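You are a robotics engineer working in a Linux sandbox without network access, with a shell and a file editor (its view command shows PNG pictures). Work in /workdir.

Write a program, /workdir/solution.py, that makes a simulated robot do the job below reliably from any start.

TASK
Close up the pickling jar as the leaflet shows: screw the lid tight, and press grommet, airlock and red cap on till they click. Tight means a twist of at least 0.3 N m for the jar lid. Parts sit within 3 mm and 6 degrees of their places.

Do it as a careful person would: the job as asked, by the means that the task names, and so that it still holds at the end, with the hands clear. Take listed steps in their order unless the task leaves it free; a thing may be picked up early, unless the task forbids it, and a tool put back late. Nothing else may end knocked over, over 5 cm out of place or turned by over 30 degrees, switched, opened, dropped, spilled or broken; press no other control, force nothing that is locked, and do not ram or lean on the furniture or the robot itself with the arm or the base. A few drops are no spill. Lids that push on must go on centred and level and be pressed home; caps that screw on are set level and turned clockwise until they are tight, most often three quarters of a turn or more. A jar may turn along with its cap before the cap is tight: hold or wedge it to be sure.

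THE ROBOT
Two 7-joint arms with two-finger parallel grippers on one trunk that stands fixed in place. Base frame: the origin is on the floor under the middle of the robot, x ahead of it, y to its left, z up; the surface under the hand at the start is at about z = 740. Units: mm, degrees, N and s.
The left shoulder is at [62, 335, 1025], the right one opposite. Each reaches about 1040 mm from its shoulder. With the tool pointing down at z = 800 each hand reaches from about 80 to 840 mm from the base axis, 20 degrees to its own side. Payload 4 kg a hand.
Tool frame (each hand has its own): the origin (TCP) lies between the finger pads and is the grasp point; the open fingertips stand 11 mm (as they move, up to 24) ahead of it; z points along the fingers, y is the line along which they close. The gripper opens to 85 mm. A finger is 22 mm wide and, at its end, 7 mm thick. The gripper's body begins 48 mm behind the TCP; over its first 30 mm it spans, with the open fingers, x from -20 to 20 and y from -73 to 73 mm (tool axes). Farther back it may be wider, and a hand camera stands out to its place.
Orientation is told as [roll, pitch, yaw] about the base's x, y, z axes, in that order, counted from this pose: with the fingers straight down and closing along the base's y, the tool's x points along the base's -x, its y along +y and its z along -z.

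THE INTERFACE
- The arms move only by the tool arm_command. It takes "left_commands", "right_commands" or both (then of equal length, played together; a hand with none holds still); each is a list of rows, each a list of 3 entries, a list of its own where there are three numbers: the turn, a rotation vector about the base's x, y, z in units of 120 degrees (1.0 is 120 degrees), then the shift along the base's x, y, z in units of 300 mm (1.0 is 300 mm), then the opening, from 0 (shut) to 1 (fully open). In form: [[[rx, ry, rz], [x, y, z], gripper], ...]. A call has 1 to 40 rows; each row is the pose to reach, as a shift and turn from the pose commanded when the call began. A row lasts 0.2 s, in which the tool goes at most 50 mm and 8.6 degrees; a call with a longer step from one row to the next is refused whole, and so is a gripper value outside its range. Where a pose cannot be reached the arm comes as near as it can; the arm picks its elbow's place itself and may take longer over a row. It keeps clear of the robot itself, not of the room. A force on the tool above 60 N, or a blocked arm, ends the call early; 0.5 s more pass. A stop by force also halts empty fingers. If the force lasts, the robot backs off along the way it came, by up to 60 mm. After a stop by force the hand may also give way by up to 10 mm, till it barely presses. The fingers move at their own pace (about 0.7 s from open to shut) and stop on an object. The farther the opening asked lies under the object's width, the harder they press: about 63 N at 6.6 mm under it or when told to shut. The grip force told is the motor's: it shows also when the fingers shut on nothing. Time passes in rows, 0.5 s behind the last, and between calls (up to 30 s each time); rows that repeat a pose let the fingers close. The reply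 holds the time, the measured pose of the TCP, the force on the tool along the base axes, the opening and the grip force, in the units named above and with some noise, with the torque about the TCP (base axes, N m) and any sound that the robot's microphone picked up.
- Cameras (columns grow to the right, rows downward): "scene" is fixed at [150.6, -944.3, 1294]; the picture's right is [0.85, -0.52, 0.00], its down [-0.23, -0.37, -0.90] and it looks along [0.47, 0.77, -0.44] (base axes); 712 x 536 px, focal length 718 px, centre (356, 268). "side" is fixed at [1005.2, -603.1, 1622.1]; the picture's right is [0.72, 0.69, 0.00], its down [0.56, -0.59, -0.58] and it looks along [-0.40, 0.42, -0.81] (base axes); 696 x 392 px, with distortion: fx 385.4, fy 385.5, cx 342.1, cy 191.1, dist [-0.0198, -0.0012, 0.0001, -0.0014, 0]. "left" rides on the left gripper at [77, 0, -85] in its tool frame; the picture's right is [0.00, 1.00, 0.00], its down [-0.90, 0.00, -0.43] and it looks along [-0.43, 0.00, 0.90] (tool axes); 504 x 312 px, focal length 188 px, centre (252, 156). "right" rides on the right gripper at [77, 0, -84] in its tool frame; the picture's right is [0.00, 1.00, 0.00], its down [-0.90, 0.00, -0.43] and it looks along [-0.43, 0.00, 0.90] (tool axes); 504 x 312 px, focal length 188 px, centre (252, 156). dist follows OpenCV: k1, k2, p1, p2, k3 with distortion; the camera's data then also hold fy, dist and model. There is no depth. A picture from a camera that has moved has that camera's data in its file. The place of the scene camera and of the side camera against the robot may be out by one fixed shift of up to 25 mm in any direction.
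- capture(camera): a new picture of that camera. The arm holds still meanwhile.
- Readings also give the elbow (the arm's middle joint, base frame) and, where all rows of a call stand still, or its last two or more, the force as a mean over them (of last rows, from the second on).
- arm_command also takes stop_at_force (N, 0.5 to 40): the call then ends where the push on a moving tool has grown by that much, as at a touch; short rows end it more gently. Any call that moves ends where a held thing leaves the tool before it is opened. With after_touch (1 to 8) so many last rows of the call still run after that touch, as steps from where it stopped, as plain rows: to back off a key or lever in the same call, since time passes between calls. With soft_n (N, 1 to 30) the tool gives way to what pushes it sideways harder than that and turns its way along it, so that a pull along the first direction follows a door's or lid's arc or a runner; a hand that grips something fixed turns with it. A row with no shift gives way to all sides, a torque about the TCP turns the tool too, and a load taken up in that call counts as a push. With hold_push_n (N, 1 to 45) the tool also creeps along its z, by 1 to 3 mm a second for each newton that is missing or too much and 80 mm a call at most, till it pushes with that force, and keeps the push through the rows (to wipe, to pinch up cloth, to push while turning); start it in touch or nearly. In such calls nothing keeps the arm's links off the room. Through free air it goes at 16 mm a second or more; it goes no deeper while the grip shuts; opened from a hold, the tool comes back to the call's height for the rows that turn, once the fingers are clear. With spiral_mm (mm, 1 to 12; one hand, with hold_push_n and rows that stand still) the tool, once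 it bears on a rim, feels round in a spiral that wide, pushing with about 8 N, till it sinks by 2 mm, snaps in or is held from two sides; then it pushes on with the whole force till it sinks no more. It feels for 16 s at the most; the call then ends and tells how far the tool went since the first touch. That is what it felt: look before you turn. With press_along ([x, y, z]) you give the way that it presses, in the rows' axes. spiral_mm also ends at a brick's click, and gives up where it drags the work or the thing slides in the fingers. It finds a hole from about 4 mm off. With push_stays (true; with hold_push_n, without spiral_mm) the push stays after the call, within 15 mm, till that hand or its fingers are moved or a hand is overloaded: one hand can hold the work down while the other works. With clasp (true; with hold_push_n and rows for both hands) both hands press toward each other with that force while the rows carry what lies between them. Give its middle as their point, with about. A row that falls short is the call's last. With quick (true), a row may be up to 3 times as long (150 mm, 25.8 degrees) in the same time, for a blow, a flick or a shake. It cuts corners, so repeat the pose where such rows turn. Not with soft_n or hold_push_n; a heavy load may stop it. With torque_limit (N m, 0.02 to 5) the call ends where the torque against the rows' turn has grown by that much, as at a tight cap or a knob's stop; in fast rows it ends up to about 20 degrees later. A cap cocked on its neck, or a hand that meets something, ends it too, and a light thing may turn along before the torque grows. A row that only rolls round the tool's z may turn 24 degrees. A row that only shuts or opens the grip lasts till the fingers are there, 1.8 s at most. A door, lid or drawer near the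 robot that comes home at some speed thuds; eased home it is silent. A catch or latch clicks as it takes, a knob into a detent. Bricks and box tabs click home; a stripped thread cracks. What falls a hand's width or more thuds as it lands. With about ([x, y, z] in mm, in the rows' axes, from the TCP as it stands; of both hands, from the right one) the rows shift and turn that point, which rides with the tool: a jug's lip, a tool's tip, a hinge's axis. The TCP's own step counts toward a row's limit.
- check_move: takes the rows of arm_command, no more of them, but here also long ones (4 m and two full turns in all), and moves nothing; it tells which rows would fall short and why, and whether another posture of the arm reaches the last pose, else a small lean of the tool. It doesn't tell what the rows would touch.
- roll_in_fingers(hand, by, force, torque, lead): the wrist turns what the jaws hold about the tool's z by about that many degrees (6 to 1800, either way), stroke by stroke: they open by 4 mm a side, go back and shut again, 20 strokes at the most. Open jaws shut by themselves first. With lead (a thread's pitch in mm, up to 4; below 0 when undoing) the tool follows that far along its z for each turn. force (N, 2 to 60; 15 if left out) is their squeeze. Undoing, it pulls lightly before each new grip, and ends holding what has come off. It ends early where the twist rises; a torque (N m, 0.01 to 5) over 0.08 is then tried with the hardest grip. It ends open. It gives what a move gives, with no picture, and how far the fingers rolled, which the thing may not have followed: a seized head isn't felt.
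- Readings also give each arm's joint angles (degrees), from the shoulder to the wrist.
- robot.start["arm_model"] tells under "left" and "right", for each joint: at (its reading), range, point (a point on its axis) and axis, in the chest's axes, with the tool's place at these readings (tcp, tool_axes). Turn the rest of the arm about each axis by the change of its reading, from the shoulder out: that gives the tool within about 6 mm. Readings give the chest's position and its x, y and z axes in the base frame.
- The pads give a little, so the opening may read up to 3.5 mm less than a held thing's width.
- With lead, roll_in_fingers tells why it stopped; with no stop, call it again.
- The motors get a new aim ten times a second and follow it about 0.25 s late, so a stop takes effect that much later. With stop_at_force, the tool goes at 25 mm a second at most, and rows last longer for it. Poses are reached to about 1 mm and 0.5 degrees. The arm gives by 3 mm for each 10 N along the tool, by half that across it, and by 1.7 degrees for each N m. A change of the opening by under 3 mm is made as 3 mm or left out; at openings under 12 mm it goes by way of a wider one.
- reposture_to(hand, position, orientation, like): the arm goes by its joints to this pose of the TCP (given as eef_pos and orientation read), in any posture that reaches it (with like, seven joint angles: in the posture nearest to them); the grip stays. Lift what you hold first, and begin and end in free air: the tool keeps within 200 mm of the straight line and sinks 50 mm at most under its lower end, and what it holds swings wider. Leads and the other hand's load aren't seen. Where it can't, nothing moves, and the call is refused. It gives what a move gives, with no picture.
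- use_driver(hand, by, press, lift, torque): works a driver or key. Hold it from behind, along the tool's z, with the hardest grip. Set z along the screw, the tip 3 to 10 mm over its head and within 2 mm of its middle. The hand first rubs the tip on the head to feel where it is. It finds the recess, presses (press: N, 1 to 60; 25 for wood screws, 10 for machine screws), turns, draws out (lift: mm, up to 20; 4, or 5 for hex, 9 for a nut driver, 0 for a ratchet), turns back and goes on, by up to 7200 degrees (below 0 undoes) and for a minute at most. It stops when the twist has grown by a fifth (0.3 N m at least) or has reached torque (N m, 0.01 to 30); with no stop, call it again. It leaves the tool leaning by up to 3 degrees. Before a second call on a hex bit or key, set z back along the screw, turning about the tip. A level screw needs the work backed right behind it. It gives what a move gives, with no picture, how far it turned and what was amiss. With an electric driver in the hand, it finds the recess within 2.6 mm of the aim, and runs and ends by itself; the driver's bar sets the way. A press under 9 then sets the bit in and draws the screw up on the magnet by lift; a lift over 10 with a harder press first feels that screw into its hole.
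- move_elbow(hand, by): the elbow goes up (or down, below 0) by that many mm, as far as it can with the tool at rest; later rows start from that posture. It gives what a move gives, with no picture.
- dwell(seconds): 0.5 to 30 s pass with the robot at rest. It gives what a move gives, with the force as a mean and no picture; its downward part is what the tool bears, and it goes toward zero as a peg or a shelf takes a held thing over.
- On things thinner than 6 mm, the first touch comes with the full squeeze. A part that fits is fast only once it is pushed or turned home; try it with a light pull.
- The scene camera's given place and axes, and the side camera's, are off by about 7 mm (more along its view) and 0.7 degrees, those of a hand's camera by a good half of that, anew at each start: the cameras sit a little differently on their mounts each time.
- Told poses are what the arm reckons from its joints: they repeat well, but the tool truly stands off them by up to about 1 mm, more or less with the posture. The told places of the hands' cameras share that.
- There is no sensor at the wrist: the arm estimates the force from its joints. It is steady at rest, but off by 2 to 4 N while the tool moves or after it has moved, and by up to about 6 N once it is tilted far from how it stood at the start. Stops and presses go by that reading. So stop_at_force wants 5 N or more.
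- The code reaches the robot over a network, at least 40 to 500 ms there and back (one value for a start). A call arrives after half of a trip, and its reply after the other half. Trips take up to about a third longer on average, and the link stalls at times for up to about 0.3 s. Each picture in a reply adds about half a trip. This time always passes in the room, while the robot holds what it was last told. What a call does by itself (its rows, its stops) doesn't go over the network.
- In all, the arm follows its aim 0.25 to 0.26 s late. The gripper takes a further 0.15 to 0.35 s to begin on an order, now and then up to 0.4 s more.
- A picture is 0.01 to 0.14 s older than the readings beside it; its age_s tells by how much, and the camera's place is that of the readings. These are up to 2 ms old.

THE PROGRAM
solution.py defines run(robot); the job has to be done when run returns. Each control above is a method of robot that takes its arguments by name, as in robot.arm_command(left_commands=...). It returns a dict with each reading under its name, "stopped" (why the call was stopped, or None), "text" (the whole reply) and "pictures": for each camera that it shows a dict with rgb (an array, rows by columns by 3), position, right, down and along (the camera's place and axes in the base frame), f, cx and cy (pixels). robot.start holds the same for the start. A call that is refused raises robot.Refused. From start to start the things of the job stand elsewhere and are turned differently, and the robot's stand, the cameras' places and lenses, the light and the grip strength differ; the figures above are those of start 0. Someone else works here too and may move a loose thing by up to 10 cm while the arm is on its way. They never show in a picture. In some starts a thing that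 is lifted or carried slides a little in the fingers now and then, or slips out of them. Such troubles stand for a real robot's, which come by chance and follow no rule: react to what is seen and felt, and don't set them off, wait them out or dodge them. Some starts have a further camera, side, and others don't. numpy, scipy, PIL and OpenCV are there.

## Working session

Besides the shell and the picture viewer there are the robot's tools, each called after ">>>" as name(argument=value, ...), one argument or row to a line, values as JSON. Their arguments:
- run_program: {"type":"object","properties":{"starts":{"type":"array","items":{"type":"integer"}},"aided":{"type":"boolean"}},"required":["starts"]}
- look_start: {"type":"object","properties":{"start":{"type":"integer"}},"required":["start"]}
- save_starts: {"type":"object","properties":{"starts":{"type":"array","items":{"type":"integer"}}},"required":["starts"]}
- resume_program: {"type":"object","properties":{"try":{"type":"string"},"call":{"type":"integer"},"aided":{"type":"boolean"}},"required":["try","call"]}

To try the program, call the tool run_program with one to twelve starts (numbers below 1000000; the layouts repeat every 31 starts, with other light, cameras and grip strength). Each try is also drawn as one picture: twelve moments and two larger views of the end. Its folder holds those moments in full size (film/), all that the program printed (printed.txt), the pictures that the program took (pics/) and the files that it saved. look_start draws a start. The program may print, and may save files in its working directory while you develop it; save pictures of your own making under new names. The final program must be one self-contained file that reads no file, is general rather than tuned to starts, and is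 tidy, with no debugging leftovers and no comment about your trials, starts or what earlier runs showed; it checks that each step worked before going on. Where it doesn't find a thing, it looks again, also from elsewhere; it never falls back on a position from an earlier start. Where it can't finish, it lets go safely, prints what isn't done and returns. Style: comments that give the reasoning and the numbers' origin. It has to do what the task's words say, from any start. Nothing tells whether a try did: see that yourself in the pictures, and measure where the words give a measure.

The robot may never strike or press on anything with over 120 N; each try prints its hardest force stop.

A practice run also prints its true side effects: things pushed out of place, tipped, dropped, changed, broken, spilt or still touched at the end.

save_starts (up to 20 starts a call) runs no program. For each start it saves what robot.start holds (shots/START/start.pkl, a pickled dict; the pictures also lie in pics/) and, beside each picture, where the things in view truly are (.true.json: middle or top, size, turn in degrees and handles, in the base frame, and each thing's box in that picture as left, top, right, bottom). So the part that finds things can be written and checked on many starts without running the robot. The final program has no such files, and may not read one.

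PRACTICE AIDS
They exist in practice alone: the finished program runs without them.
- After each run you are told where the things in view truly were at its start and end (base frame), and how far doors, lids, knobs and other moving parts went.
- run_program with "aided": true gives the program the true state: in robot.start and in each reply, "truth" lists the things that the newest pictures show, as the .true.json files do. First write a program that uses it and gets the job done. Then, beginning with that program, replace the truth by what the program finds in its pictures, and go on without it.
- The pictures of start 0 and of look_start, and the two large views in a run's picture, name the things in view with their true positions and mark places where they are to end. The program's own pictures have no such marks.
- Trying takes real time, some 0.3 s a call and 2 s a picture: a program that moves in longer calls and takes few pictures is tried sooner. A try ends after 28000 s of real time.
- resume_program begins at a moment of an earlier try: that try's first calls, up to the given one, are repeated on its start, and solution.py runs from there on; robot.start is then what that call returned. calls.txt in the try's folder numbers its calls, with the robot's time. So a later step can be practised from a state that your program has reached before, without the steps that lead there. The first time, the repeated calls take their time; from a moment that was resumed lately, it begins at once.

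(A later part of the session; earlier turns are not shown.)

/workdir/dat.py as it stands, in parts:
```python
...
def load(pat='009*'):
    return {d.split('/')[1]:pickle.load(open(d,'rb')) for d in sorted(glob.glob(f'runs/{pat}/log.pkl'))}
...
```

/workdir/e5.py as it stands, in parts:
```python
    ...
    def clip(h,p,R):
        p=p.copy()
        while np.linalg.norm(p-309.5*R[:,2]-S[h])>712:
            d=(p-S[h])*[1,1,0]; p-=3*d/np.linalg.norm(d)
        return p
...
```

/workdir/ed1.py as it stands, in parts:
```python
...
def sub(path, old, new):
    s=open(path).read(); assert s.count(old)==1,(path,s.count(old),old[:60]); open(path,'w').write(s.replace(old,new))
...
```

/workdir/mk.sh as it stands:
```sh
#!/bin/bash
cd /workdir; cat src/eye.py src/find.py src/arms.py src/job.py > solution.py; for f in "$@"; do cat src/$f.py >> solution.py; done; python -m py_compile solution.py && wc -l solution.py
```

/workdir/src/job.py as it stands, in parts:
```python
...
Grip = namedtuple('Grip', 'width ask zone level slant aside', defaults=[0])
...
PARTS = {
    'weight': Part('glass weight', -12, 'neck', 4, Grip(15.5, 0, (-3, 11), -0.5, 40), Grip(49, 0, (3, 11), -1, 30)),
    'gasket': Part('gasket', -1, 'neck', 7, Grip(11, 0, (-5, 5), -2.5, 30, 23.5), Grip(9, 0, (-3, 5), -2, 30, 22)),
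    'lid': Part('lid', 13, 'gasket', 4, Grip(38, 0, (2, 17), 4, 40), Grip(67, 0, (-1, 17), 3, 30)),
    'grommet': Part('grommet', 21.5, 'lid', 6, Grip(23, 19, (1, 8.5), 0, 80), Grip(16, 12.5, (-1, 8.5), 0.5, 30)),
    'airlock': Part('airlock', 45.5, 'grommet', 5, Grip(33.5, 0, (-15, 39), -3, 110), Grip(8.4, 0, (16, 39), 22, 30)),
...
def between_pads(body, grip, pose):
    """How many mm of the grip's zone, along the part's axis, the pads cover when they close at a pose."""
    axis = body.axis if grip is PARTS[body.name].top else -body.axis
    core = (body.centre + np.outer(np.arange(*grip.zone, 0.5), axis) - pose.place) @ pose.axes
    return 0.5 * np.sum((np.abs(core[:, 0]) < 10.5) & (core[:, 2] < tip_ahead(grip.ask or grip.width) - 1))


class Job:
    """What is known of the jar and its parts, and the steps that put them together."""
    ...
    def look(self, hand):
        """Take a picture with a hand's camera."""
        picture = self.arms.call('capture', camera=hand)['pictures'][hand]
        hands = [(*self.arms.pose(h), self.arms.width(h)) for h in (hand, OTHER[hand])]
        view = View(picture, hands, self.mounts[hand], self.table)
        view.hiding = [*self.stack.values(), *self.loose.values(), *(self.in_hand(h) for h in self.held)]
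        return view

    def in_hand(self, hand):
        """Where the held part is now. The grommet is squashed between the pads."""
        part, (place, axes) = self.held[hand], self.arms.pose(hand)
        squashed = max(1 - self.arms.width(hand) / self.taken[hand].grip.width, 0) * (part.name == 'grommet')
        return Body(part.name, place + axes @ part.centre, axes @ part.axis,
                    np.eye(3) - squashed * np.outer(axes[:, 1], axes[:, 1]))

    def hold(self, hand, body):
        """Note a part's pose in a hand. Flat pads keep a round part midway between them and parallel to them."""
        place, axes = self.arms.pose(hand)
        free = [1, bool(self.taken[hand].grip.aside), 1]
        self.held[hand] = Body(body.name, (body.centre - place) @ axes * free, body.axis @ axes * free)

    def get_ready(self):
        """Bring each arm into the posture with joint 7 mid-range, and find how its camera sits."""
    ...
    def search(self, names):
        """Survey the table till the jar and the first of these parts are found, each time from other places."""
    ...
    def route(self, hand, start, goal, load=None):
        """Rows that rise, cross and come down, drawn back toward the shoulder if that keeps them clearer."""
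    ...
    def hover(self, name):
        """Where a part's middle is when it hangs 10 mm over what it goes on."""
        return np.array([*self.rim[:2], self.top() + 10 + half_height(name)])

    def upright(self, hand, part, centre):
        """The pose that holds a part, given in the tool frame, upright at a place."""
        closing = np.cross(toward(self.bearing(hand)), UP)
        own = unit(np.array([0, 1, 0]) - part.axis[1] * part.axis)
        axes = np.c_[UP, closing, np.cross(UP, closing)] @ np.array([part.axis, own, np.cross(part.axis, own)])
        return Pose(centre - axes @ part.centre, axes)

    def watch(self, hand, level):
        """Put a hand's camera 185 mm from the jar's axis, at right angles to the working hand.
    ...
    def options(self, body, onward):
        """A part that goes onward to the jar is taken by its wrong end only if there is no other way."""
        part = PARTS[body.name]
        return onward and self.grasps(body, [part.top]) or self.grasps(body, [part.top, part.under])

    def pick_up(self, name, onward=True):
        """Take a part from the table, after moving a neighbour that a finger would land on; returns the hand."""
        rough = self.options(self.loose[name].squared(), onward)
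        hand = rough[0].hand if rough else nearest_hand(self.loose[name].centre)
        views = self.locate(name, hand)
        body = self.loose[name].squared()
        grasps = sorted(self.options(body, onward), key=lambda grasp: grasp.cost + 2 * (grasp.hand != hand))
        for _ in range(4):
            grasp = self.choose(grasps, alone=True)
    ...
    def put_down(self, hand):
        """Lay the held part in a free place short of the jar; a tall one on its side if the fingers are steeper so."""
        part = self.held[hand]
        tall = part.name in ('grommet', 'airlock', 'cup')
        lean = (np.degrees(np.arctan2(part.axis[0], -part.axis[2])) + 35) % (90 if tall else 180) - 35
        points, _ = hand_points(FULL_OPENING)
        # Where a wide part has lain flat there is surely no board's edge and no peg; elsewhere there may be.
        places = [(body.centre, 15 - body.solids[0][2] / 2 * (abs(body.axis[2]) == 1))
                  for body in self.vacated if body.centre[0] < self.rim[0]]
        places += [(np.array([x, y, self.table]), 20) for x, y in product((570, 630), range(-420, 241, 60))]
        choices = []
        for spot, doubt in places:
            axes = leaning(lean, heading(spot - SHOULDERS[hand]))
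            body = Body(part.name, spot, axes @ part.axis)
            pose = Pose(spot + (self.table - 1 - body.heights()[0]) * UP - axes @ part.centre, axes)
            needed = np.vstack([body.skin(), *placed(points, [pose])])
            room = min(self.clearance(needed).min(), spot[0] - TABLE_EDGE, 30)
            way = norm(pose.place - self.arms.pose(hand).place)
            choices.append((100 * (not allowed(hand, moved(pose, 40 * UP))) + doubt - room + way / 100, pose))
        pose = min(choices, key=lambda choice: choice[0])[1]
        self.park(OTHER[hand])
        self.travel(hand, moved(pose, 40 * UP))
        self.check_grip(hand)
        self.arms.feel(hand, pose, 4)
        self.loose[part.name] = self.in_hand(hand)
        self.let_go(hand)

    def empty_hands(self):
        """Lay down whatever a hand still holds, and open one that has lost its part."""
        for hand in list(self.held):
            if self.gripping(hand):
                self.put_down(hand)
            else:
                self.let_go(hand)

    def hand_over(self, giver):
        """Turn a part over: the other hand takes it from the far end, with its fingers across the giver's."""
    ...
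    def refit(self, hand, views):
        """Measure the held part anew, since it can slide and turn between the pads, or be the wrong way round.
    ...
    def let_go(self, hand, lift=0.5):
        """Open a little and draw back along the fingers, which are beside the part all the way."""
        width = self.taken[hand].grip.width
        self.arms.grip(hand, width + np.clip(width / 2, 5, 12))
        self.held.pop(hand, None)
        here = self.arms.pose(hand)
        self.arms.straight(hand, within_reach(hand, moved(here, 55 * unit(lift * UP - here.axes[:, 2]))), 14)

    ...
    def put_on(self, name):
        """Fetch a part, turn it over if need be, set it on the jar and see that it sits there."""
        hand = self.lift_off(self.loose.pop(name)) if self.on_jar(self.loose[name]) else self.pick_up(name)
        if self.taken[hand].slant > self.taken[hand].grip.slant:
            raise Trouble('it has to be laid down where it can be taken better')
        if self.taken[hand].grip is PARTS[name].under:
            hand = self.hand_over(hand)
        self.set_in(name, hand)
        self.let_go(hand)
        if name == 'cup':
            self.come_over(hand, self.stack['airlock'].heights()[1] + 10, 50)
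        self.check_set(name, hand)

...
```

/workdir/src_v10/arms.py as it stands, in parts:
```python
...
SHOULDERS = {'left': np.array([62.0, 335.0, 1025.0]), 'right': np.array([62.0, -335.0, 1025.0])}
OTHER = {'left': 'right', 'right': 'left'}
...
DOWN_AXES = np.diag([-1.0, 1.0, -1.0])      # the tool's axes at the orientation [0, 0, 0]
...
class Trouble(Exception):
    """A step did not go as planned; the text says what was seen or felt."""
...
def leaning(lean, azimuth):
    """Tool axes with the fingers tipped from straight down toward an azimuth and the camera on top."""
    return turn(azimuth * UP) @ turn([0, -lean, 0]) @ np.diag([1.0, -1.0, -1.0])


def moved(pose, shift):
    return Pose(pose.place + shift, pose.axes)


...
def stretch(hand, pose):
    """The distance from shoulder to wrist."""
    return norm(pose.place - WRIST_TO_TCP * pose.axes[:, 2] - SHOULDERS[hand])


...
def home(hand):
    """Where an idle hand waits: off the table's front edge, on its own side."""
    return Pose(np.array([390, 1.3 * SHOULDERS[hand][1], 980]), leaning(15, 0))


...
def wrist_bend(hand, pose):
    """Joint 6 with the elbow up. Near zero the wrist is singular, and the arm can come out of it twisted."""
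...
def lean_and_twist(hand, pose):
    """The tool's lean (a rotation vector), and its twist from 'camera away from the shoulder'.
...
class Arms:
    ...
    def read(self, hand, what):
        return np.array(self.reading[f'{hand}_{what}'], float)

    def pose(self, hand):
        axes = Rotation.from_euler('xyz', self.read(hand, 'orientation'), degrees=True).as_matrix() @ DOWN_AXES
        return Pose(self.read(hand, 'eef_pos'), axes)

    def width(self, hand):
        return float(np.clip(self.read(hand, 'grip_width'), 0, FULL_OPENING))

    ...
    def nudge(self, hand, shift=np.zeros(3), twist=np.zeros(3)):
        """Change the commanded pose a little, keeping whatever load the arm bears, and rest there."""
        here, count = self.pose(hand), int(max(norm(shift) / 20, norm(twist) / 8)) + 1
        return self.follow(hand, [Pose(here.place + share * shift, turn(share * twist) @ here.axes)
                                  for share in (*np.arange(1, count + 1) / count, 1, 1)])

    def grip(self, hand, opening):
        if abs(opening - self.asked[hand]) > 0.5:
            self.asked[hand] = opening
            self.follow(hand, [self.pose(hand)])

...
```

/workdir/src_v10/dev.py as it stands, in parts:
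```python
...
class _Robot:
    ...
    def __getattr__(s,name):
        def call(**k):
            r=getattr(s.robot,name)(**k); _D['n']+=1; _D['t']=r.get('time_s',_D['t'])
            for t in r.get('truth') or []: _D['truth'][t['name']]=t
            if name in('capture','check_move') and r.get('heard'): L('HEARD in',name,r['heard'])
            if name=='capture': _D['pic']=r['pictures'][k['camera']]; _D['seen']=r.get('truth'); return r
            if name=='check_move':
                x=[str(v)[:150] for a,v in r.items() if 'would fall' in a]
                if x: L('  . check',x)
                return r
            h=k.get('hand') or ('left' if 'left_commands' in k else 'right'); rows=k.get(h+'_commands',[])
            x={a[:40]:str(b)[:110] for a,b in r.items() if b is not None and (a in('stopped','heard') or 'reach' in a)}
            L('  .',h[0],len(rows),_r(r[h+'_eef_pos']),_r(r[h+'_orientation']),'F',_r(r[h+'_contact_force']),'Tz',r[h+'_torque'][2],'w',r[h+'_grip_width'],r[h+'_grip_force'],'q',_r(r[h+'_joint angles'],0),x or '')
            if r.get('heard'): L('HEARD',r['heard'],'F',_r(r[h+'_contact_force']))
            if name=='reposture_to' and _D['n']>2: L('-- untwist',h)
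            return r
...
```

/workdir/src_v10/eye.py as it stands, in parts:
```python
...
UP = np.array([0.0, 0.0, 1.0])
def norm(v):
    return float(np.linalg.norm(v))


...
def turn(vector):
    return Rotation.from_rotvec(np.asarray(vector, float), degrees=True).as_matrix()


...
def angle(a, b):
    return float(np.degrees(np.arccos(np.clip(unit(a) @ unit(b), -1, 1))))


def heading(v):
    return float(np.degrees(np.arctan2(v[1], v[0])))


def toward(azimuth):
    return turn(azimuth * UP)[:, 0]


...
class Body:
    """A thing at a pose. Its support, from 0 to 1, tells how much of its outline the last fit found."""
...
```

View /workdir/v/a.png

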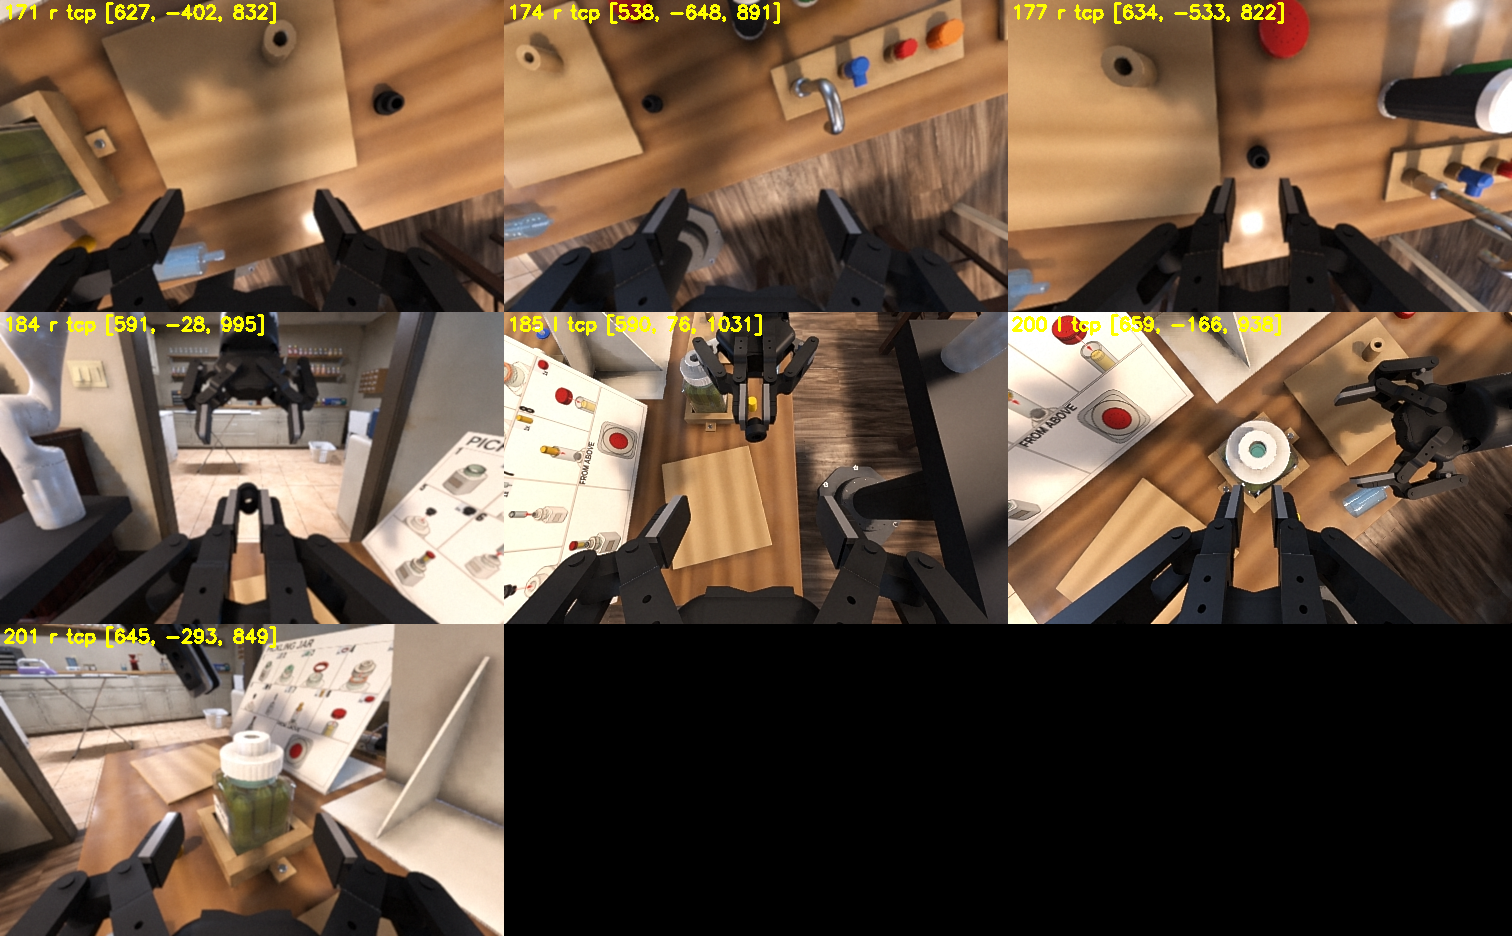

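```bash
cd /workdir; for d in runs/0{19,2,3}*; do s=${d##*start}; l=$((s%31)); if [ $l = 30 -o $l = 21 -o $l = 23 ]; then echo "$d L$l: $(cat $d/printed.txt | cut -c1-70 | tr '\n' '|')"; fi; done; python - <<'E'
import json,glob
for L in (21,23,30):
    for s in (L,L+31,L+155):
        fs=glob.glob(f'/workdir/shots/{s}/pics/*.true.json')
        if fs:
            seen={}
            for f in fs:
                j=json.load(open(f))
                for t in (j if isinstance(j,list) else j.get('things',[])): seen[t['name']]=t
            print(L,s)
            for n in ('grommet','pickling jar','airlock','float cup','airlock cap','jar lid','jar gasket','glass weight'):
                t=seen.get(n); print('  ',n,t and {k:t[k] for k in t if k in('centre','size','tilt','turn')})
            break
E
diff src_v9/job.py src/job.py; grep -h -A14 'grasp.*w 23' runs/0{19,22,30}_*/dbg.txt | grep -E 'grasp.*slant [678]0.*w 23' | head -20
```

```text
runs/019_start668545 L30: glass weight: the fingers closed to 0 mm without it|grommet: it is not where it was seen|grommet: the float cup had to be moved first|float cup: it is not where it was seen|float cup: it is nowhere to be seen|float cup: it is nowhere to be seen|float cup: it is nowhere to be seen|float cup: it is nowhere to be seen|float cup: it is nowhere to be seen|Not done: float cup, red cap|
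runs/021_start43616 L30: grommet: the float cup had to be moved first|The jar is closed up.|
runs/021_start498904 L21: gasket: the gasket slipped out of the fingers|The jar is closed up.|
runs/021_start780479 L23: gasket: it moved while the hand was on its way|gasket: something is in the way of the fingers|gasket: something is in the way of the fingers|gasket: something is in the way of the fingers|gasket: something is in the way of the fingers|gasket: something is in the way of the fingers|Not done: gasket, lid, grommet, airlock, float cup, red cap|
runs/022_start43616 L30: grommet: the float cup had to be moved first|red cap: the fingers closed to 0 mm without it|red cap: it is not where it was seen|The jar is closed up.|
runs/022_start780479 L23: The jar is closed up.|
runs/026_start389383 L23: The jar is closed up.|
runs/027_start622510 L30: grommet: it is not where it was seen|grommet: it is not where it was seen|grommet: it is not where it was seen|grommet: it is not where it was seen|grommet: no grip on it can be reached|grommet: it is not where it was seen|Not done: grommet, airlock, float cup, red cap|
runs/027_start666211 L21: The jar is closed up.|
runs/030_start469673 L23: The jar is closed up.|
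runs/030_start476531 L30: glass weight: the glass weight slipped out of the fingers|glass weight: it is nowhere to be seen|glass weight: it is nowhere to be seen|glass weight: it is nowhere to be seen|glass weight: it is nowhere to be seen|glass weight: it is nowhere to be seen|glass weight: it is nowhere to be seen|glass weight: it is nowhere to be seen|glass weight: it is nowhere to be seen|glass weight: it is nowhere to be seen|Not done: glass weight, gasket, lid, grommet, airlock, float cup, red |
runs/030_start599809 L21: float cup: the fingers closed to 18 mm without it|The jar is closed up.|
runs/031_start313874 L30: grommet: the float cup had to be moved first|The jar is closed up.|
runs/031_start449120 L23: grommet: the grommet slipped out of the fingers|grommet: it is nowhere to be seen|grommet: it is nowhere to be seen|Not done: grommet, airlock, float cup, red cap|
runs/032_start449120 L23: start 323.9 left p [581.5, 27.7, 992.6] o [97.5, -3.9, -150.5] w 37.6 |taker shut 325.9 left p [581.4, 28.6, 992.2] o [97.5, -4.0, -150.4] w |giver open 327.0 left p [581.4, 28.5, 992.1] o [97.5, -4.0, -150.4] w |giver back 329.1 left p [581.4, 28.5, 992.1] o [97.5, -4.0, -150.4] w |later 340.2 left p [581.4, 28.6, 992.1] o [97.5, -4.0, -150.4] w 20.1 |
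runs/033_start449120 L23: taker 19 325.4 left w 18.4 f 2.3 right w 12.8 f 2.3 None None|taker 0 326.6 left w 18.0 f 0.9 right w 13.3 f 3.4 None None|taker 16 327.6 left w 15.1 f 1.0 right w 13.3 f 3.4 stopped in row 1 (|taker 0 328.9 left w 14.8 f 1.1 right w 13.3 f 3.1 None None|giver back 332.3 left w 14.8 f 0.1 right w 24.0 f 0.1 None thud|the grommet slipped out of the fingers|
runs/034_start449120 L23: taker 19 326.5 left w 18.9 f 7.0 right w 13.9 f 6.6 None None|taker 0 327.7 left w 19.2 f 7.9 right w 13.9 f 7.1 None None|giver back 331.1 left w 18.4 f 5.3 right w 23.6 f 0.1 None None|set in 404.7 left w 23.1 f 20.9 right w 85.2 f 0.1 None None|set|
runs/035_start449120 L23: 0.9|grommet: it does not click|grommet: it does not go in|True|
runs/036_start175204 L23: grommet: the grommet slipped out of the fingers|grommet: it is nowhere to be seen|grommet: it is nowhere to be seen|Not done: grommet, airlock, float cup, red cap|
runs/036_start516047 L21: grommet: the other hand gets no firm hold on it|grommet: the other hand gets no firm hold on it|grommet: the grommet slipped out of the fingers|grommet: the grommet slipped out of the fingers|The jar is closed up.|
runs/036_start548132 L21: grommet: the grommet slipped out of the fingers|grommet: it is nowhere to be seen|grommet: it is nowhere to be seen|Not done: grommet, airlock, float cup, red cap|
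21 21
   grommet {'centre': [726.0, -209.0, 748.0], 'size': [23.0, 22.0, 17.0], 'tilt': 180}
   pickling jar {'centre': [700.0, -100.0, 797.0], 'size': [80.0, 80.0, 115.0], 'tilt': 0}
   airlock {'centre': [524.0, -307.0, 757.0], 'size': [34.0, 34.0, 79.0], 'tilt': 90}
   float cup {'centre': [730.0, -10.0, 750.0], 'size': [21.0, 21.0, 33.0], 'tilt': 89}
   airlock cap {'centre': [636.0, -470.0, 753.0], 'size': [41.0, 41.0, 11.0], 'tilt': 0}
   jar lid {'centre': [600.0, 30.0, 761.0], 'size': [67.0, 67.0, 34.0], 'tilt': 7}
   jar gasket {'centre': [665.0, 268.0, 753.0], 'size': [58.0, 58.0, 10.0], 'tilt': 0}
   glass weight {'centre': [575.0, -200.0, 751.0], 'size': [49.0, 49.0, 22.0], 'tilt': 0}
23 23
   grommet {'centre': [639.0, -548.0, 748.0], 'size': [23.0, 22.0, 17.0], 'tilt': 180}
   pickling jar None
   airlock {'centre': [547.0, -301.0, 757.0], 'size': [34.0, 34.0, 79.0], 'tilt': 90}
   float cup {'centre': [601.0, -184.0, 756.0], 'size': [21.0, 21.0, 33.0], 'tilt': 0}
   airlock cap {'centre': [746.0, -576.0, 746.0], 'size': [41.0, 41.0, 11.0], 'tilt': 0}
   jar lid {'centre': [592.0, -33.0, 764.0], 'size': [67.0, 67.0, 34.0], 'tilt': 14}
   jar gasket {'centre': [795.0, -100.0, 745.0], 'size': [58.0, 58.0, 10.0], 'tilt': 0}
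   glass weight {'centre': [626.0, 193.0, 751.0], 'size': [49.0, 49.0, 22.0], 'tilt': 0}
30 30
   grommet {'centre': [547.0, -317.0, 750.0], 'size': [23.0, 22.0, 17.0], 'tilt': 74}
   pickling jar {'centre': [700.0, -150.0, 797.0], 'size': [80.0, 80.0, 115.0], 'tilt': 0}
   airlock {'centre': [753.0, -244.0, 757.0], 'size': [34.0, 34.0, 79.0], 'tilt': 90}
   float cup {'centre': [536.0, -339.0, 750.0], 'size': [21.0, 21.0, 33.0], 'tilt': 89}
   airlock cap {'centre': [612.0, -413.0, 754.0], 'size': [41.0, 41.0, 11.0], 'tilt': 0}
   jar lid {'centre': [573.0, -109.0, 757.0], 'size': [67.0, 67.0, 34.0], 'tilt': 0}
   jar gasket {'centre': [666.0, 107.0, 753.0], 'size': [58.0, 58.0, 10.0], 'tilt': 0}
   glass weight {'centre': [586.0, -197.0, 751.0], 'size': [49.0, 49.0, 22.0], 'tilt': 0}
193c193,196
<         """Look at a loose part from two sides. Pictures from before somebody moved it are dropped."""
---
>         """Look at a loose part from two sides. Pictures from before somebody moved it are dropped.
> 
>         One picture leaves its distance 5 mm or more in doubt, so it is the fit to all that has to show in each.
>         """
202,212c205,213
<             view = self.look(hand)
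<             views.append(view)
<             if not self.still_there(body, view):
<                 views, body = [view], self.find_part(name, [view], around(body.centre, 140))
<             elif len(views) > 1:
<                 body = self.find_part(name, views, around(body.centre, 40))
<             if not body:
<                 self.mistaken.append(self.loose.pop(name))
<                 raise Trouble('it is not where it was seen')
<             self.loose[name] = body
<             if len(views) > 2 or len(views) == 2 and (name != 'cup' or abs(open_end(body, views)) > 0.05):
---
>             views.append(self.look(hand))
>             found = self.find_part(name, views, around(body.centre, 40)) if len(views) > 1 else body
>             if not found or not all(self.still_there(found, view) for view in views):
>                 views = views[-1:]
>                 found = self.find_part(name, views, around(body.centre, 140))
>             if not found:
>                 break
>             self.loose[name] = found
>             if len(views) > 2 or len(views) == 2 and (name != 'cup' or abs(open_end(found, views)) > 0.05):
214c215,216
<         raise Trouble('it does not show twice in the same place')
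---
>         self.mistaken.append(self.loose.pop(name))
>         raise Trouble('it does not show again where it was seen')
526a529
>         depth = self.held[giver].centre[2]
531a535,538
>         # A part that has slid outward tips easily, but leaves room to reach deeper. That is 2 mm at the most,
>         # since the grips on the weight's knob and the lid's boss end 2.5 mm short of the wide part.
>         slid = np.clip(self.held[giver].centre[2] - depth, 0, 2)
>         grasp = grasp._replace(pose=moved(grasp.pose, -slid * toward(onward)))
534a542,546
>         # At rest both hands squeeze about alike, unless the part is tipping out from between the taker's pads.
>         arms.nudge(taker)
>         if arms.read(taker, 'grip_force') < 0.4 * arms.read(giver, 'grip_force'):
>             self.let_go(taker, 0)
>             raise Trouble('the other hand gets no firm hold on it')
426s #201 grasp right cost 48.1 slant 70 lean 15 twist 171 open 37 w 23
478s #223 grasp left cost 9.6 slant 60 lean 17 twist -123 open 37 w 23
315s #144 grasp right cost 41.9 slant 70 lean 15 twist 169 open 37 w 23
372s #168 grasp right cost 15.5 slant 70 lean 15 twist 169 open 37 w 23
```

```bash
cd /workdir; cat ed1.py; cat > ed43.py <<'E'
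from ed1 import *
J='src/job.py'
sub(J,"Grip(16, 12.5, (-1, 8.5), 0.5, 30))","Grip(16, 12.5, (-1, 8.5), 0.5, 50))")
sub(J,'''        """A part that goes onward to the jar is taken by its wrong end only if there is no other way."""
        part = PARTS[body.name]
        return onward and self.grasps(body, [part.top]) or self.grasps(body, [part.top, part.under])
''','''        """A part that goes onward to the jar is taken by its wrong end only if there is no other way.

        A grommet on its head is then to be tipped on its side. It topples past 58 degrees, so the fingers come in
        at their greatest slant, and best across the arm, where the wrist stays bent all through the turn.
        """
        part = PARTS[body.name]
        grasps = onward and self.grasps(body, [part.top]) or self.grasps(body, [part.top, part.under])
        if onward and grasps and grasps[0].grip is PARTS['grommet'].under:
            grasps = [grasp._replace(cost=grasp.cost + 30 * (grasp.slant < grasp.grip.slant)
                                     + max(40 - wrist_bend(grasp.hand, grasp.pose), 0) / 5) for grasp in grasps]
        return sorted(grasps, key=lambda grasp: grasp.cost)
''')
sub(J,'''        """Lay the held part in a free place short of the jar; a tall one on its side if the fingers are steeper so."""
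        part = self.held[hand]
        tall = part.name in ('grommet', 'airlock', 'cup')
        lean = (np.degrees(np.arctan2(part.axis[0], -part.axis[2])) + 35) % (90 if tall else 180) - 35
''','''        """Lay the held part in a free place short of the jar; a tall one on its side if the fingers are steeper so.

        The hand leans toward its camera by 30 degrees at most, which keeps that above the board's peg.
        A grommet held by its stem is laid across the arm, so that joint 7 can bring the hand round to its head.
        """
        part = self.held[hand]
        tall = part.name in ('grommet', 'airlock', 'cup')
        lean = max((np.degrees(np.arctan2(part.axis[0], -part.axis[2])) + 45) % (90 if tall else 180) - 45, -30)
        twists = (90, -90) if self.taken[hand].grip is PARTS['grommet'].under else (0,)
''')
sub(J,'''        for spot, doubt in places:
            axes = leaning(lean, heading(spot - SHOULDERS[hand]))
''','''        for (spot, doubt), twist in product(places, twists):
            axes = leaning(lean, heading(spot - SHOULDERS[hand]) + twist)
''')
sub(J,'''            way = norm(pose.place - self.arms.pose(hand).place)
            choices.append((100 *''','''            way = norm(pose.place - here.place) + abs(lean_and_twist(hand, here)[1] - twist)
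            choices.append((100 *''')
sub(J,'''        part = self.held[hand]
        tall =''','''        part, here = self.held[hand], self.arms.pose(hand)
        tall =''')
sub(J,'''        depth = self.held[giver].centre[2]
''','')
sub(J,'''        # A part that has slid outward tips easily, but leaves room to reach deeper. That is 2 mm at the most,
        # since the grips on the weight's knob and the lid's boss end 2.5 mm short of the wide part.
        slid = np.clip(self.held[giver].centre[2] - depth, 0, 2)
        grasp = grasp._replace(pose=moved(grasp.pose, -slid * toward(onward)))
''','')
sub(J,'''        # At rest both hands squeeze about alike, unless the part is tipping out from between the taker's pads.
        arms.nudge(taker)
        if arms.read(taker, 'grip_force') < 0.4 * arms.read(giver, 'grip_force'):
            self.let_go(taker, 0)
            raise Trouble('the other hand gets no firm hold on it')
''','')
sub(J,'''        if self.taken[hand].grip is PARTS[name].under:
            hand = self.hand_over(hand)
''','''        if self.taken[hand].grip is PARTS['grommet'].under:     # 17 mm of soft rubber are too little for two hands
            raise Trouble('it has to be laid on its side first')
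        if self.taken[hand].grip is PARTS[name].under:
            hand = self.hand_over(hand)
''')
E
python ed43.py; diff src_v9/job.py src/job.py | tail -60
cat > src/tip.py <<'E'


def _run(robot):
    job = Job(robot); a = job.arms
    job.get_ready(); job.search(list(PARTS))
    for _ in range(4):
        try:
            job.empty_hands()
            if 'grommet' not in job.loose: job.search(['grommet'])
            hand = job.pick_up('grommet')
            if job.taken[hand].grip is PARTS['grommet'].under or job.taken[hand].slant > 80:
                print('by stem', job.taken[hand].slant); continue
            job.travel(hand, job.upright(hand, job.held[hand], job.hover('grommet') + 25 * UP))
            job.watch(OTHER[hand], job.hover('grommet')[2] + 38)
            job.refit(hand, [job.look(hand), job.look(OTHER[hand])])
            print('over the jar', job.taken[hand].slant, job.held[hand].centre.round(1), round(angle(job.in_hand(hand).axis, UP)), a.width(hand), a.read(hand, 'grip_force'))
            break
        except Trouble as t:
            print(t)
E
cat > tp1.py <<'E'
from js import *
class R: 
    Refused=Exception
    start={}
def state(L):
    job=Job(R()); 
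    for h in OTHER:
        p=home(h); R.start[h+'_eef_pos']=p.place; R.start[h+'_orientation']=Rotation.from_matrix(p.axes@DOWN_AXES).as_euler('xyz',degrees=True); R.start[h+'_grip_width']=85; R.start[h+'_joint angles']=np.zeros(7)
    job.rim=np.array([700,-100 if L==21 else -200,855.])
    job.stack={'neck':Body('neck',job.rim-11.5*UP),'lid':Body('lid',job.rim+5*UP)}
    if L==21:
        job.loose={'grommet':Body('grommet',[726,-209,748.5],-UP),'airlock':Body('airlock',[524,-307,757],[0,1,0]),'cup':Body('cup',[730,-10,750],[1,0,0]),'cap':Body('cap',[636,-470,753])}
        job.vacated=[Body('weight',[575,-200,751]),Body('gasket',[665,268,753]),Body('lid',[600,30,761],[.12,0,1])]
    else:
        job.loose={'grommet':Body('grommet',[639,-548,748.5],-UP),'cup': Body('cup', [601, -184, 756]), 'airlock': Body('airlock', [547, -301, 757], [0.2, -1, 0]), 'cap': Body('cap', [746, -576, 746])}
        job.vacated=[Body('weight', [626, 193, 751]), Body('gasket', [795, -100, 745]), Body('lid', [592, -33, 764],[.2,0,1])]
    return job
import time
for L in (21,23):
    job=state(L); t=time.time(); gs=job.options(job.loose['grommet'],True); print(L,time.time()-t)
    for g in gs[:6]: print('  ',g.hand,round(g.cost,1),g.slant,g.opening,'twist',round(lean_and_twist(g.hand,g.pose)[1]),'bend',round(wrist_bend(g.hand,g.pose)),'stretch',round(stretch(g.hand,g.pose)),between_pads(job.loose['grommet'],g.grip,g.pose))
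    g=gs[0]; h=g.hand
    R.start[h+'_eef_pos']=g.pose.place; R.start[h+'_orientation']=Rotation.from_matrix(g.pose.axes@DOWN_AXES).as_euler('xyz',degrees=True); R.start[h+'_grip_width']=13
    job.taken[h]=g; b=job.loose.pop('grommet'); job.hold(h,b); job.vacated.append(b); print(job.held[h].centre,job.held[h].axis); job.arms.asked[h]=12.5
    def travel(hand,goal):
        rows=job.route(hand,job.arms.pose(hand),goal,job.held.get(hand)); print('goal',goal.place,lean_and_twist(hand,goal),len(rows),'max z',max(r.place[2] for r in rows),'min bend',min(wrist_bend(hand,r) for r in rows)); raise Trouble
    job.travel=travel
    try: job.put_down(h)
    except Trouble: pass
E
python tp1.py
```

```text
import re
def sub(path, old, new):
    s=open(path).read(); assert s.count(old)==1,(path,s.count(old),old[:60]); open(path,'w').write(s.replace(old,new))
def func(path, name, new, indent='    '):
    s=open(path).read()
    m=re.search(r'^%s(@staticmethod\n%s)?def %s\(.*?(?=^\n*(?:%s(?:def |@|# ---)|def |class |[A-Z_]+ = )|\Z)'%(indent,indent,name,indent),s,re.S|re.M); assert m,name
    open(path,'w').write(s[:m.start()]+new.strip('\n')+'\n'+s[m.end():] if new else s[:m.start()]+s[m.end():].lstrip('\n'))
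<             if len(views) > 2 or len(views) == 2 and (name != 'cup' or abs(open_end(body, views)) > 0.05):
---
>             views.append(self.look(hand))
>             found = self.find_part(name, views, around(body.centre, 40)) if len(views) > 1 else body
>             if not found or not all(self.still_there(found, view) for view in views):
>                 views = views[-1:]
>                 found = self.find_part(name, views, around(body.centre, 140))
>             if not found:
>                 break
>             self.loose[name] = found
>             if len(views) > 2 or len(views) == 2 and (name != 'cup' or abs(open_end(found, views)) > 0.05):
214c215,216
<         raise Trouble('it does not show twice in the same place')
---
>         self.mistaken.append(self.loose.pop(name))
>         raise Trouble('it does not show again where it was seen')
430c432,436
<         """A part that goes onward to the jar is taken by its wrong end only if there is no other way."""
---
>         """A part that goes onward to the jar is taken by its wrong end only if there is no other way.
> 
>         A grommet on its head is then to be tipped on its side. It topples past 58 degrees, so the fingers come in
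>         at their greatest slant, and best across the arm, where the wrist stays bent all through the turn.
>         """
432c438,442
<         return onward and self.grasps(body, [part.top]) or self.grasps(body, [part.top, part.under])
---
>         grasps = onward and self.grasps(body, [part.top]) or self.grasps(body, [part.top, part.under])
>         if onward and grasps and grasps[0].grip is PARTS['grommet'].under:
>             grasps = [grasp._replace(cost=grasp.cost + 30 * (grasp.slant < grasp.grip.slant)
>                                      + max(40 - wrist_bend(grasp.hand, grasp.pose), 0) / 5) for grasp in grasps]
>         return sorted(grasps, key=lambda grasp: grasp.cost)
482,483c492,497
<         """Lay the held part in a free place short of the jar; a tall one on its side if the fingers are steeper so."""
<         part = self.held[hand]
---
>         """Lay the held part in a free place short of the jar; a tall one on its side if the fingers are steeper so.
> 
>         The hand leans toward its camera by 30 degrees at most, which keeps that above the board's peg.
>         A grommet held by its stem is laid across the arm, so that joint 7 can bring the hand round to its head.
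>         """
>         part, here = self.held[hand], self.arms.pose(hand)
485c499,500
<         lean = (np.degrees(np.arctan2(part.axis[0], -part.axis[2])) + 35) % (90 if tall else 180) - 35
---
>         lean = max((np.degrees(np.arctan2(part.axis[0], -part.axis[2])) + 45) % (90 if tall else 180) - 45, -30)
>         twists = (90, -90) if self.taken[hand].grip is PARTS['grommet'].under else (0,)
492,493c507,508
<         for spot, doubt in places:
<             axes = leaning(lean, heading(spot - SHOULDERS[hand]))
---
>         for (spot, doubt), twist in product(places, twists):
>             axes = leaning(lean, heading(spot - SHOULDERS[hand]) + twist)
498c513
<             way = norm(pose.place - self.arms.pose(hand).place)
---
>             way = norm(pose.place - here.place) + abs(lean_and_twist(hand, here)[1] - twist)
811a827,828
>         if self.taken[hand].grip is PARTS['grommet'].under:     # 17 mm of soft rubber are too little for two hands
>             raise Trouble('it has to be laid on its side first')
21 0.5205564498901367
   right 8.8 50 30 twist 50 bend 47 stretch 549 5.5
   right 9.2 50 30 twist 65 bend 61 stretch 613 5.5
   right 9.6 50 30 twist 80 bend 78 stretch 677 5.5
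   left 9.8 50 30 twist 40 bend 44 stretch 686 5.5
   left 12.2 50 23 twist 40 bend 44 stretch 686 5.5
   right 12.3 50 23 twist 50 bend 47 stretch 549 5.5
[-11.1    0.    24.96] [-0.77  0.    0.64]
goal [ 569.38 -178.64  807.67] (array([-29.01,  -7.63,   0.  ]), 87.61532532573756) 20 max z 813.0455388813757 min bend 25.86557063118832
23 0.5031342506408691
   right 8.9 50 30 twist 51 bend 48 stretch 497 5.5
   right 9.0 50 30 twist -56 bend 50 stretch 516 5.5
   right 9.4 50 30 twist -71 bend 62 stretch 581 5.5
   right 9.8 50 30 twist -86 bend 77 stretch 644 5.5
   right 12.4 50 23 twist 51 bend 48 stretch 497 5.5
   right 12.5 50 23 twist -56 bend 50 stretch 516 5.5
[-11.1   -0.    24.96] [-0.77 -0.    0.64]
goal [ 646.65 -527.28  807.67] (array([-28.14,  10.39,   0.  ]), 87.9430025175385) 19 max z 807.6723426910108 min bend 25.701404159828055
```

```bash
cd /workdir; ./mk.sh dev tip
```

```text
1839 solution.py
```

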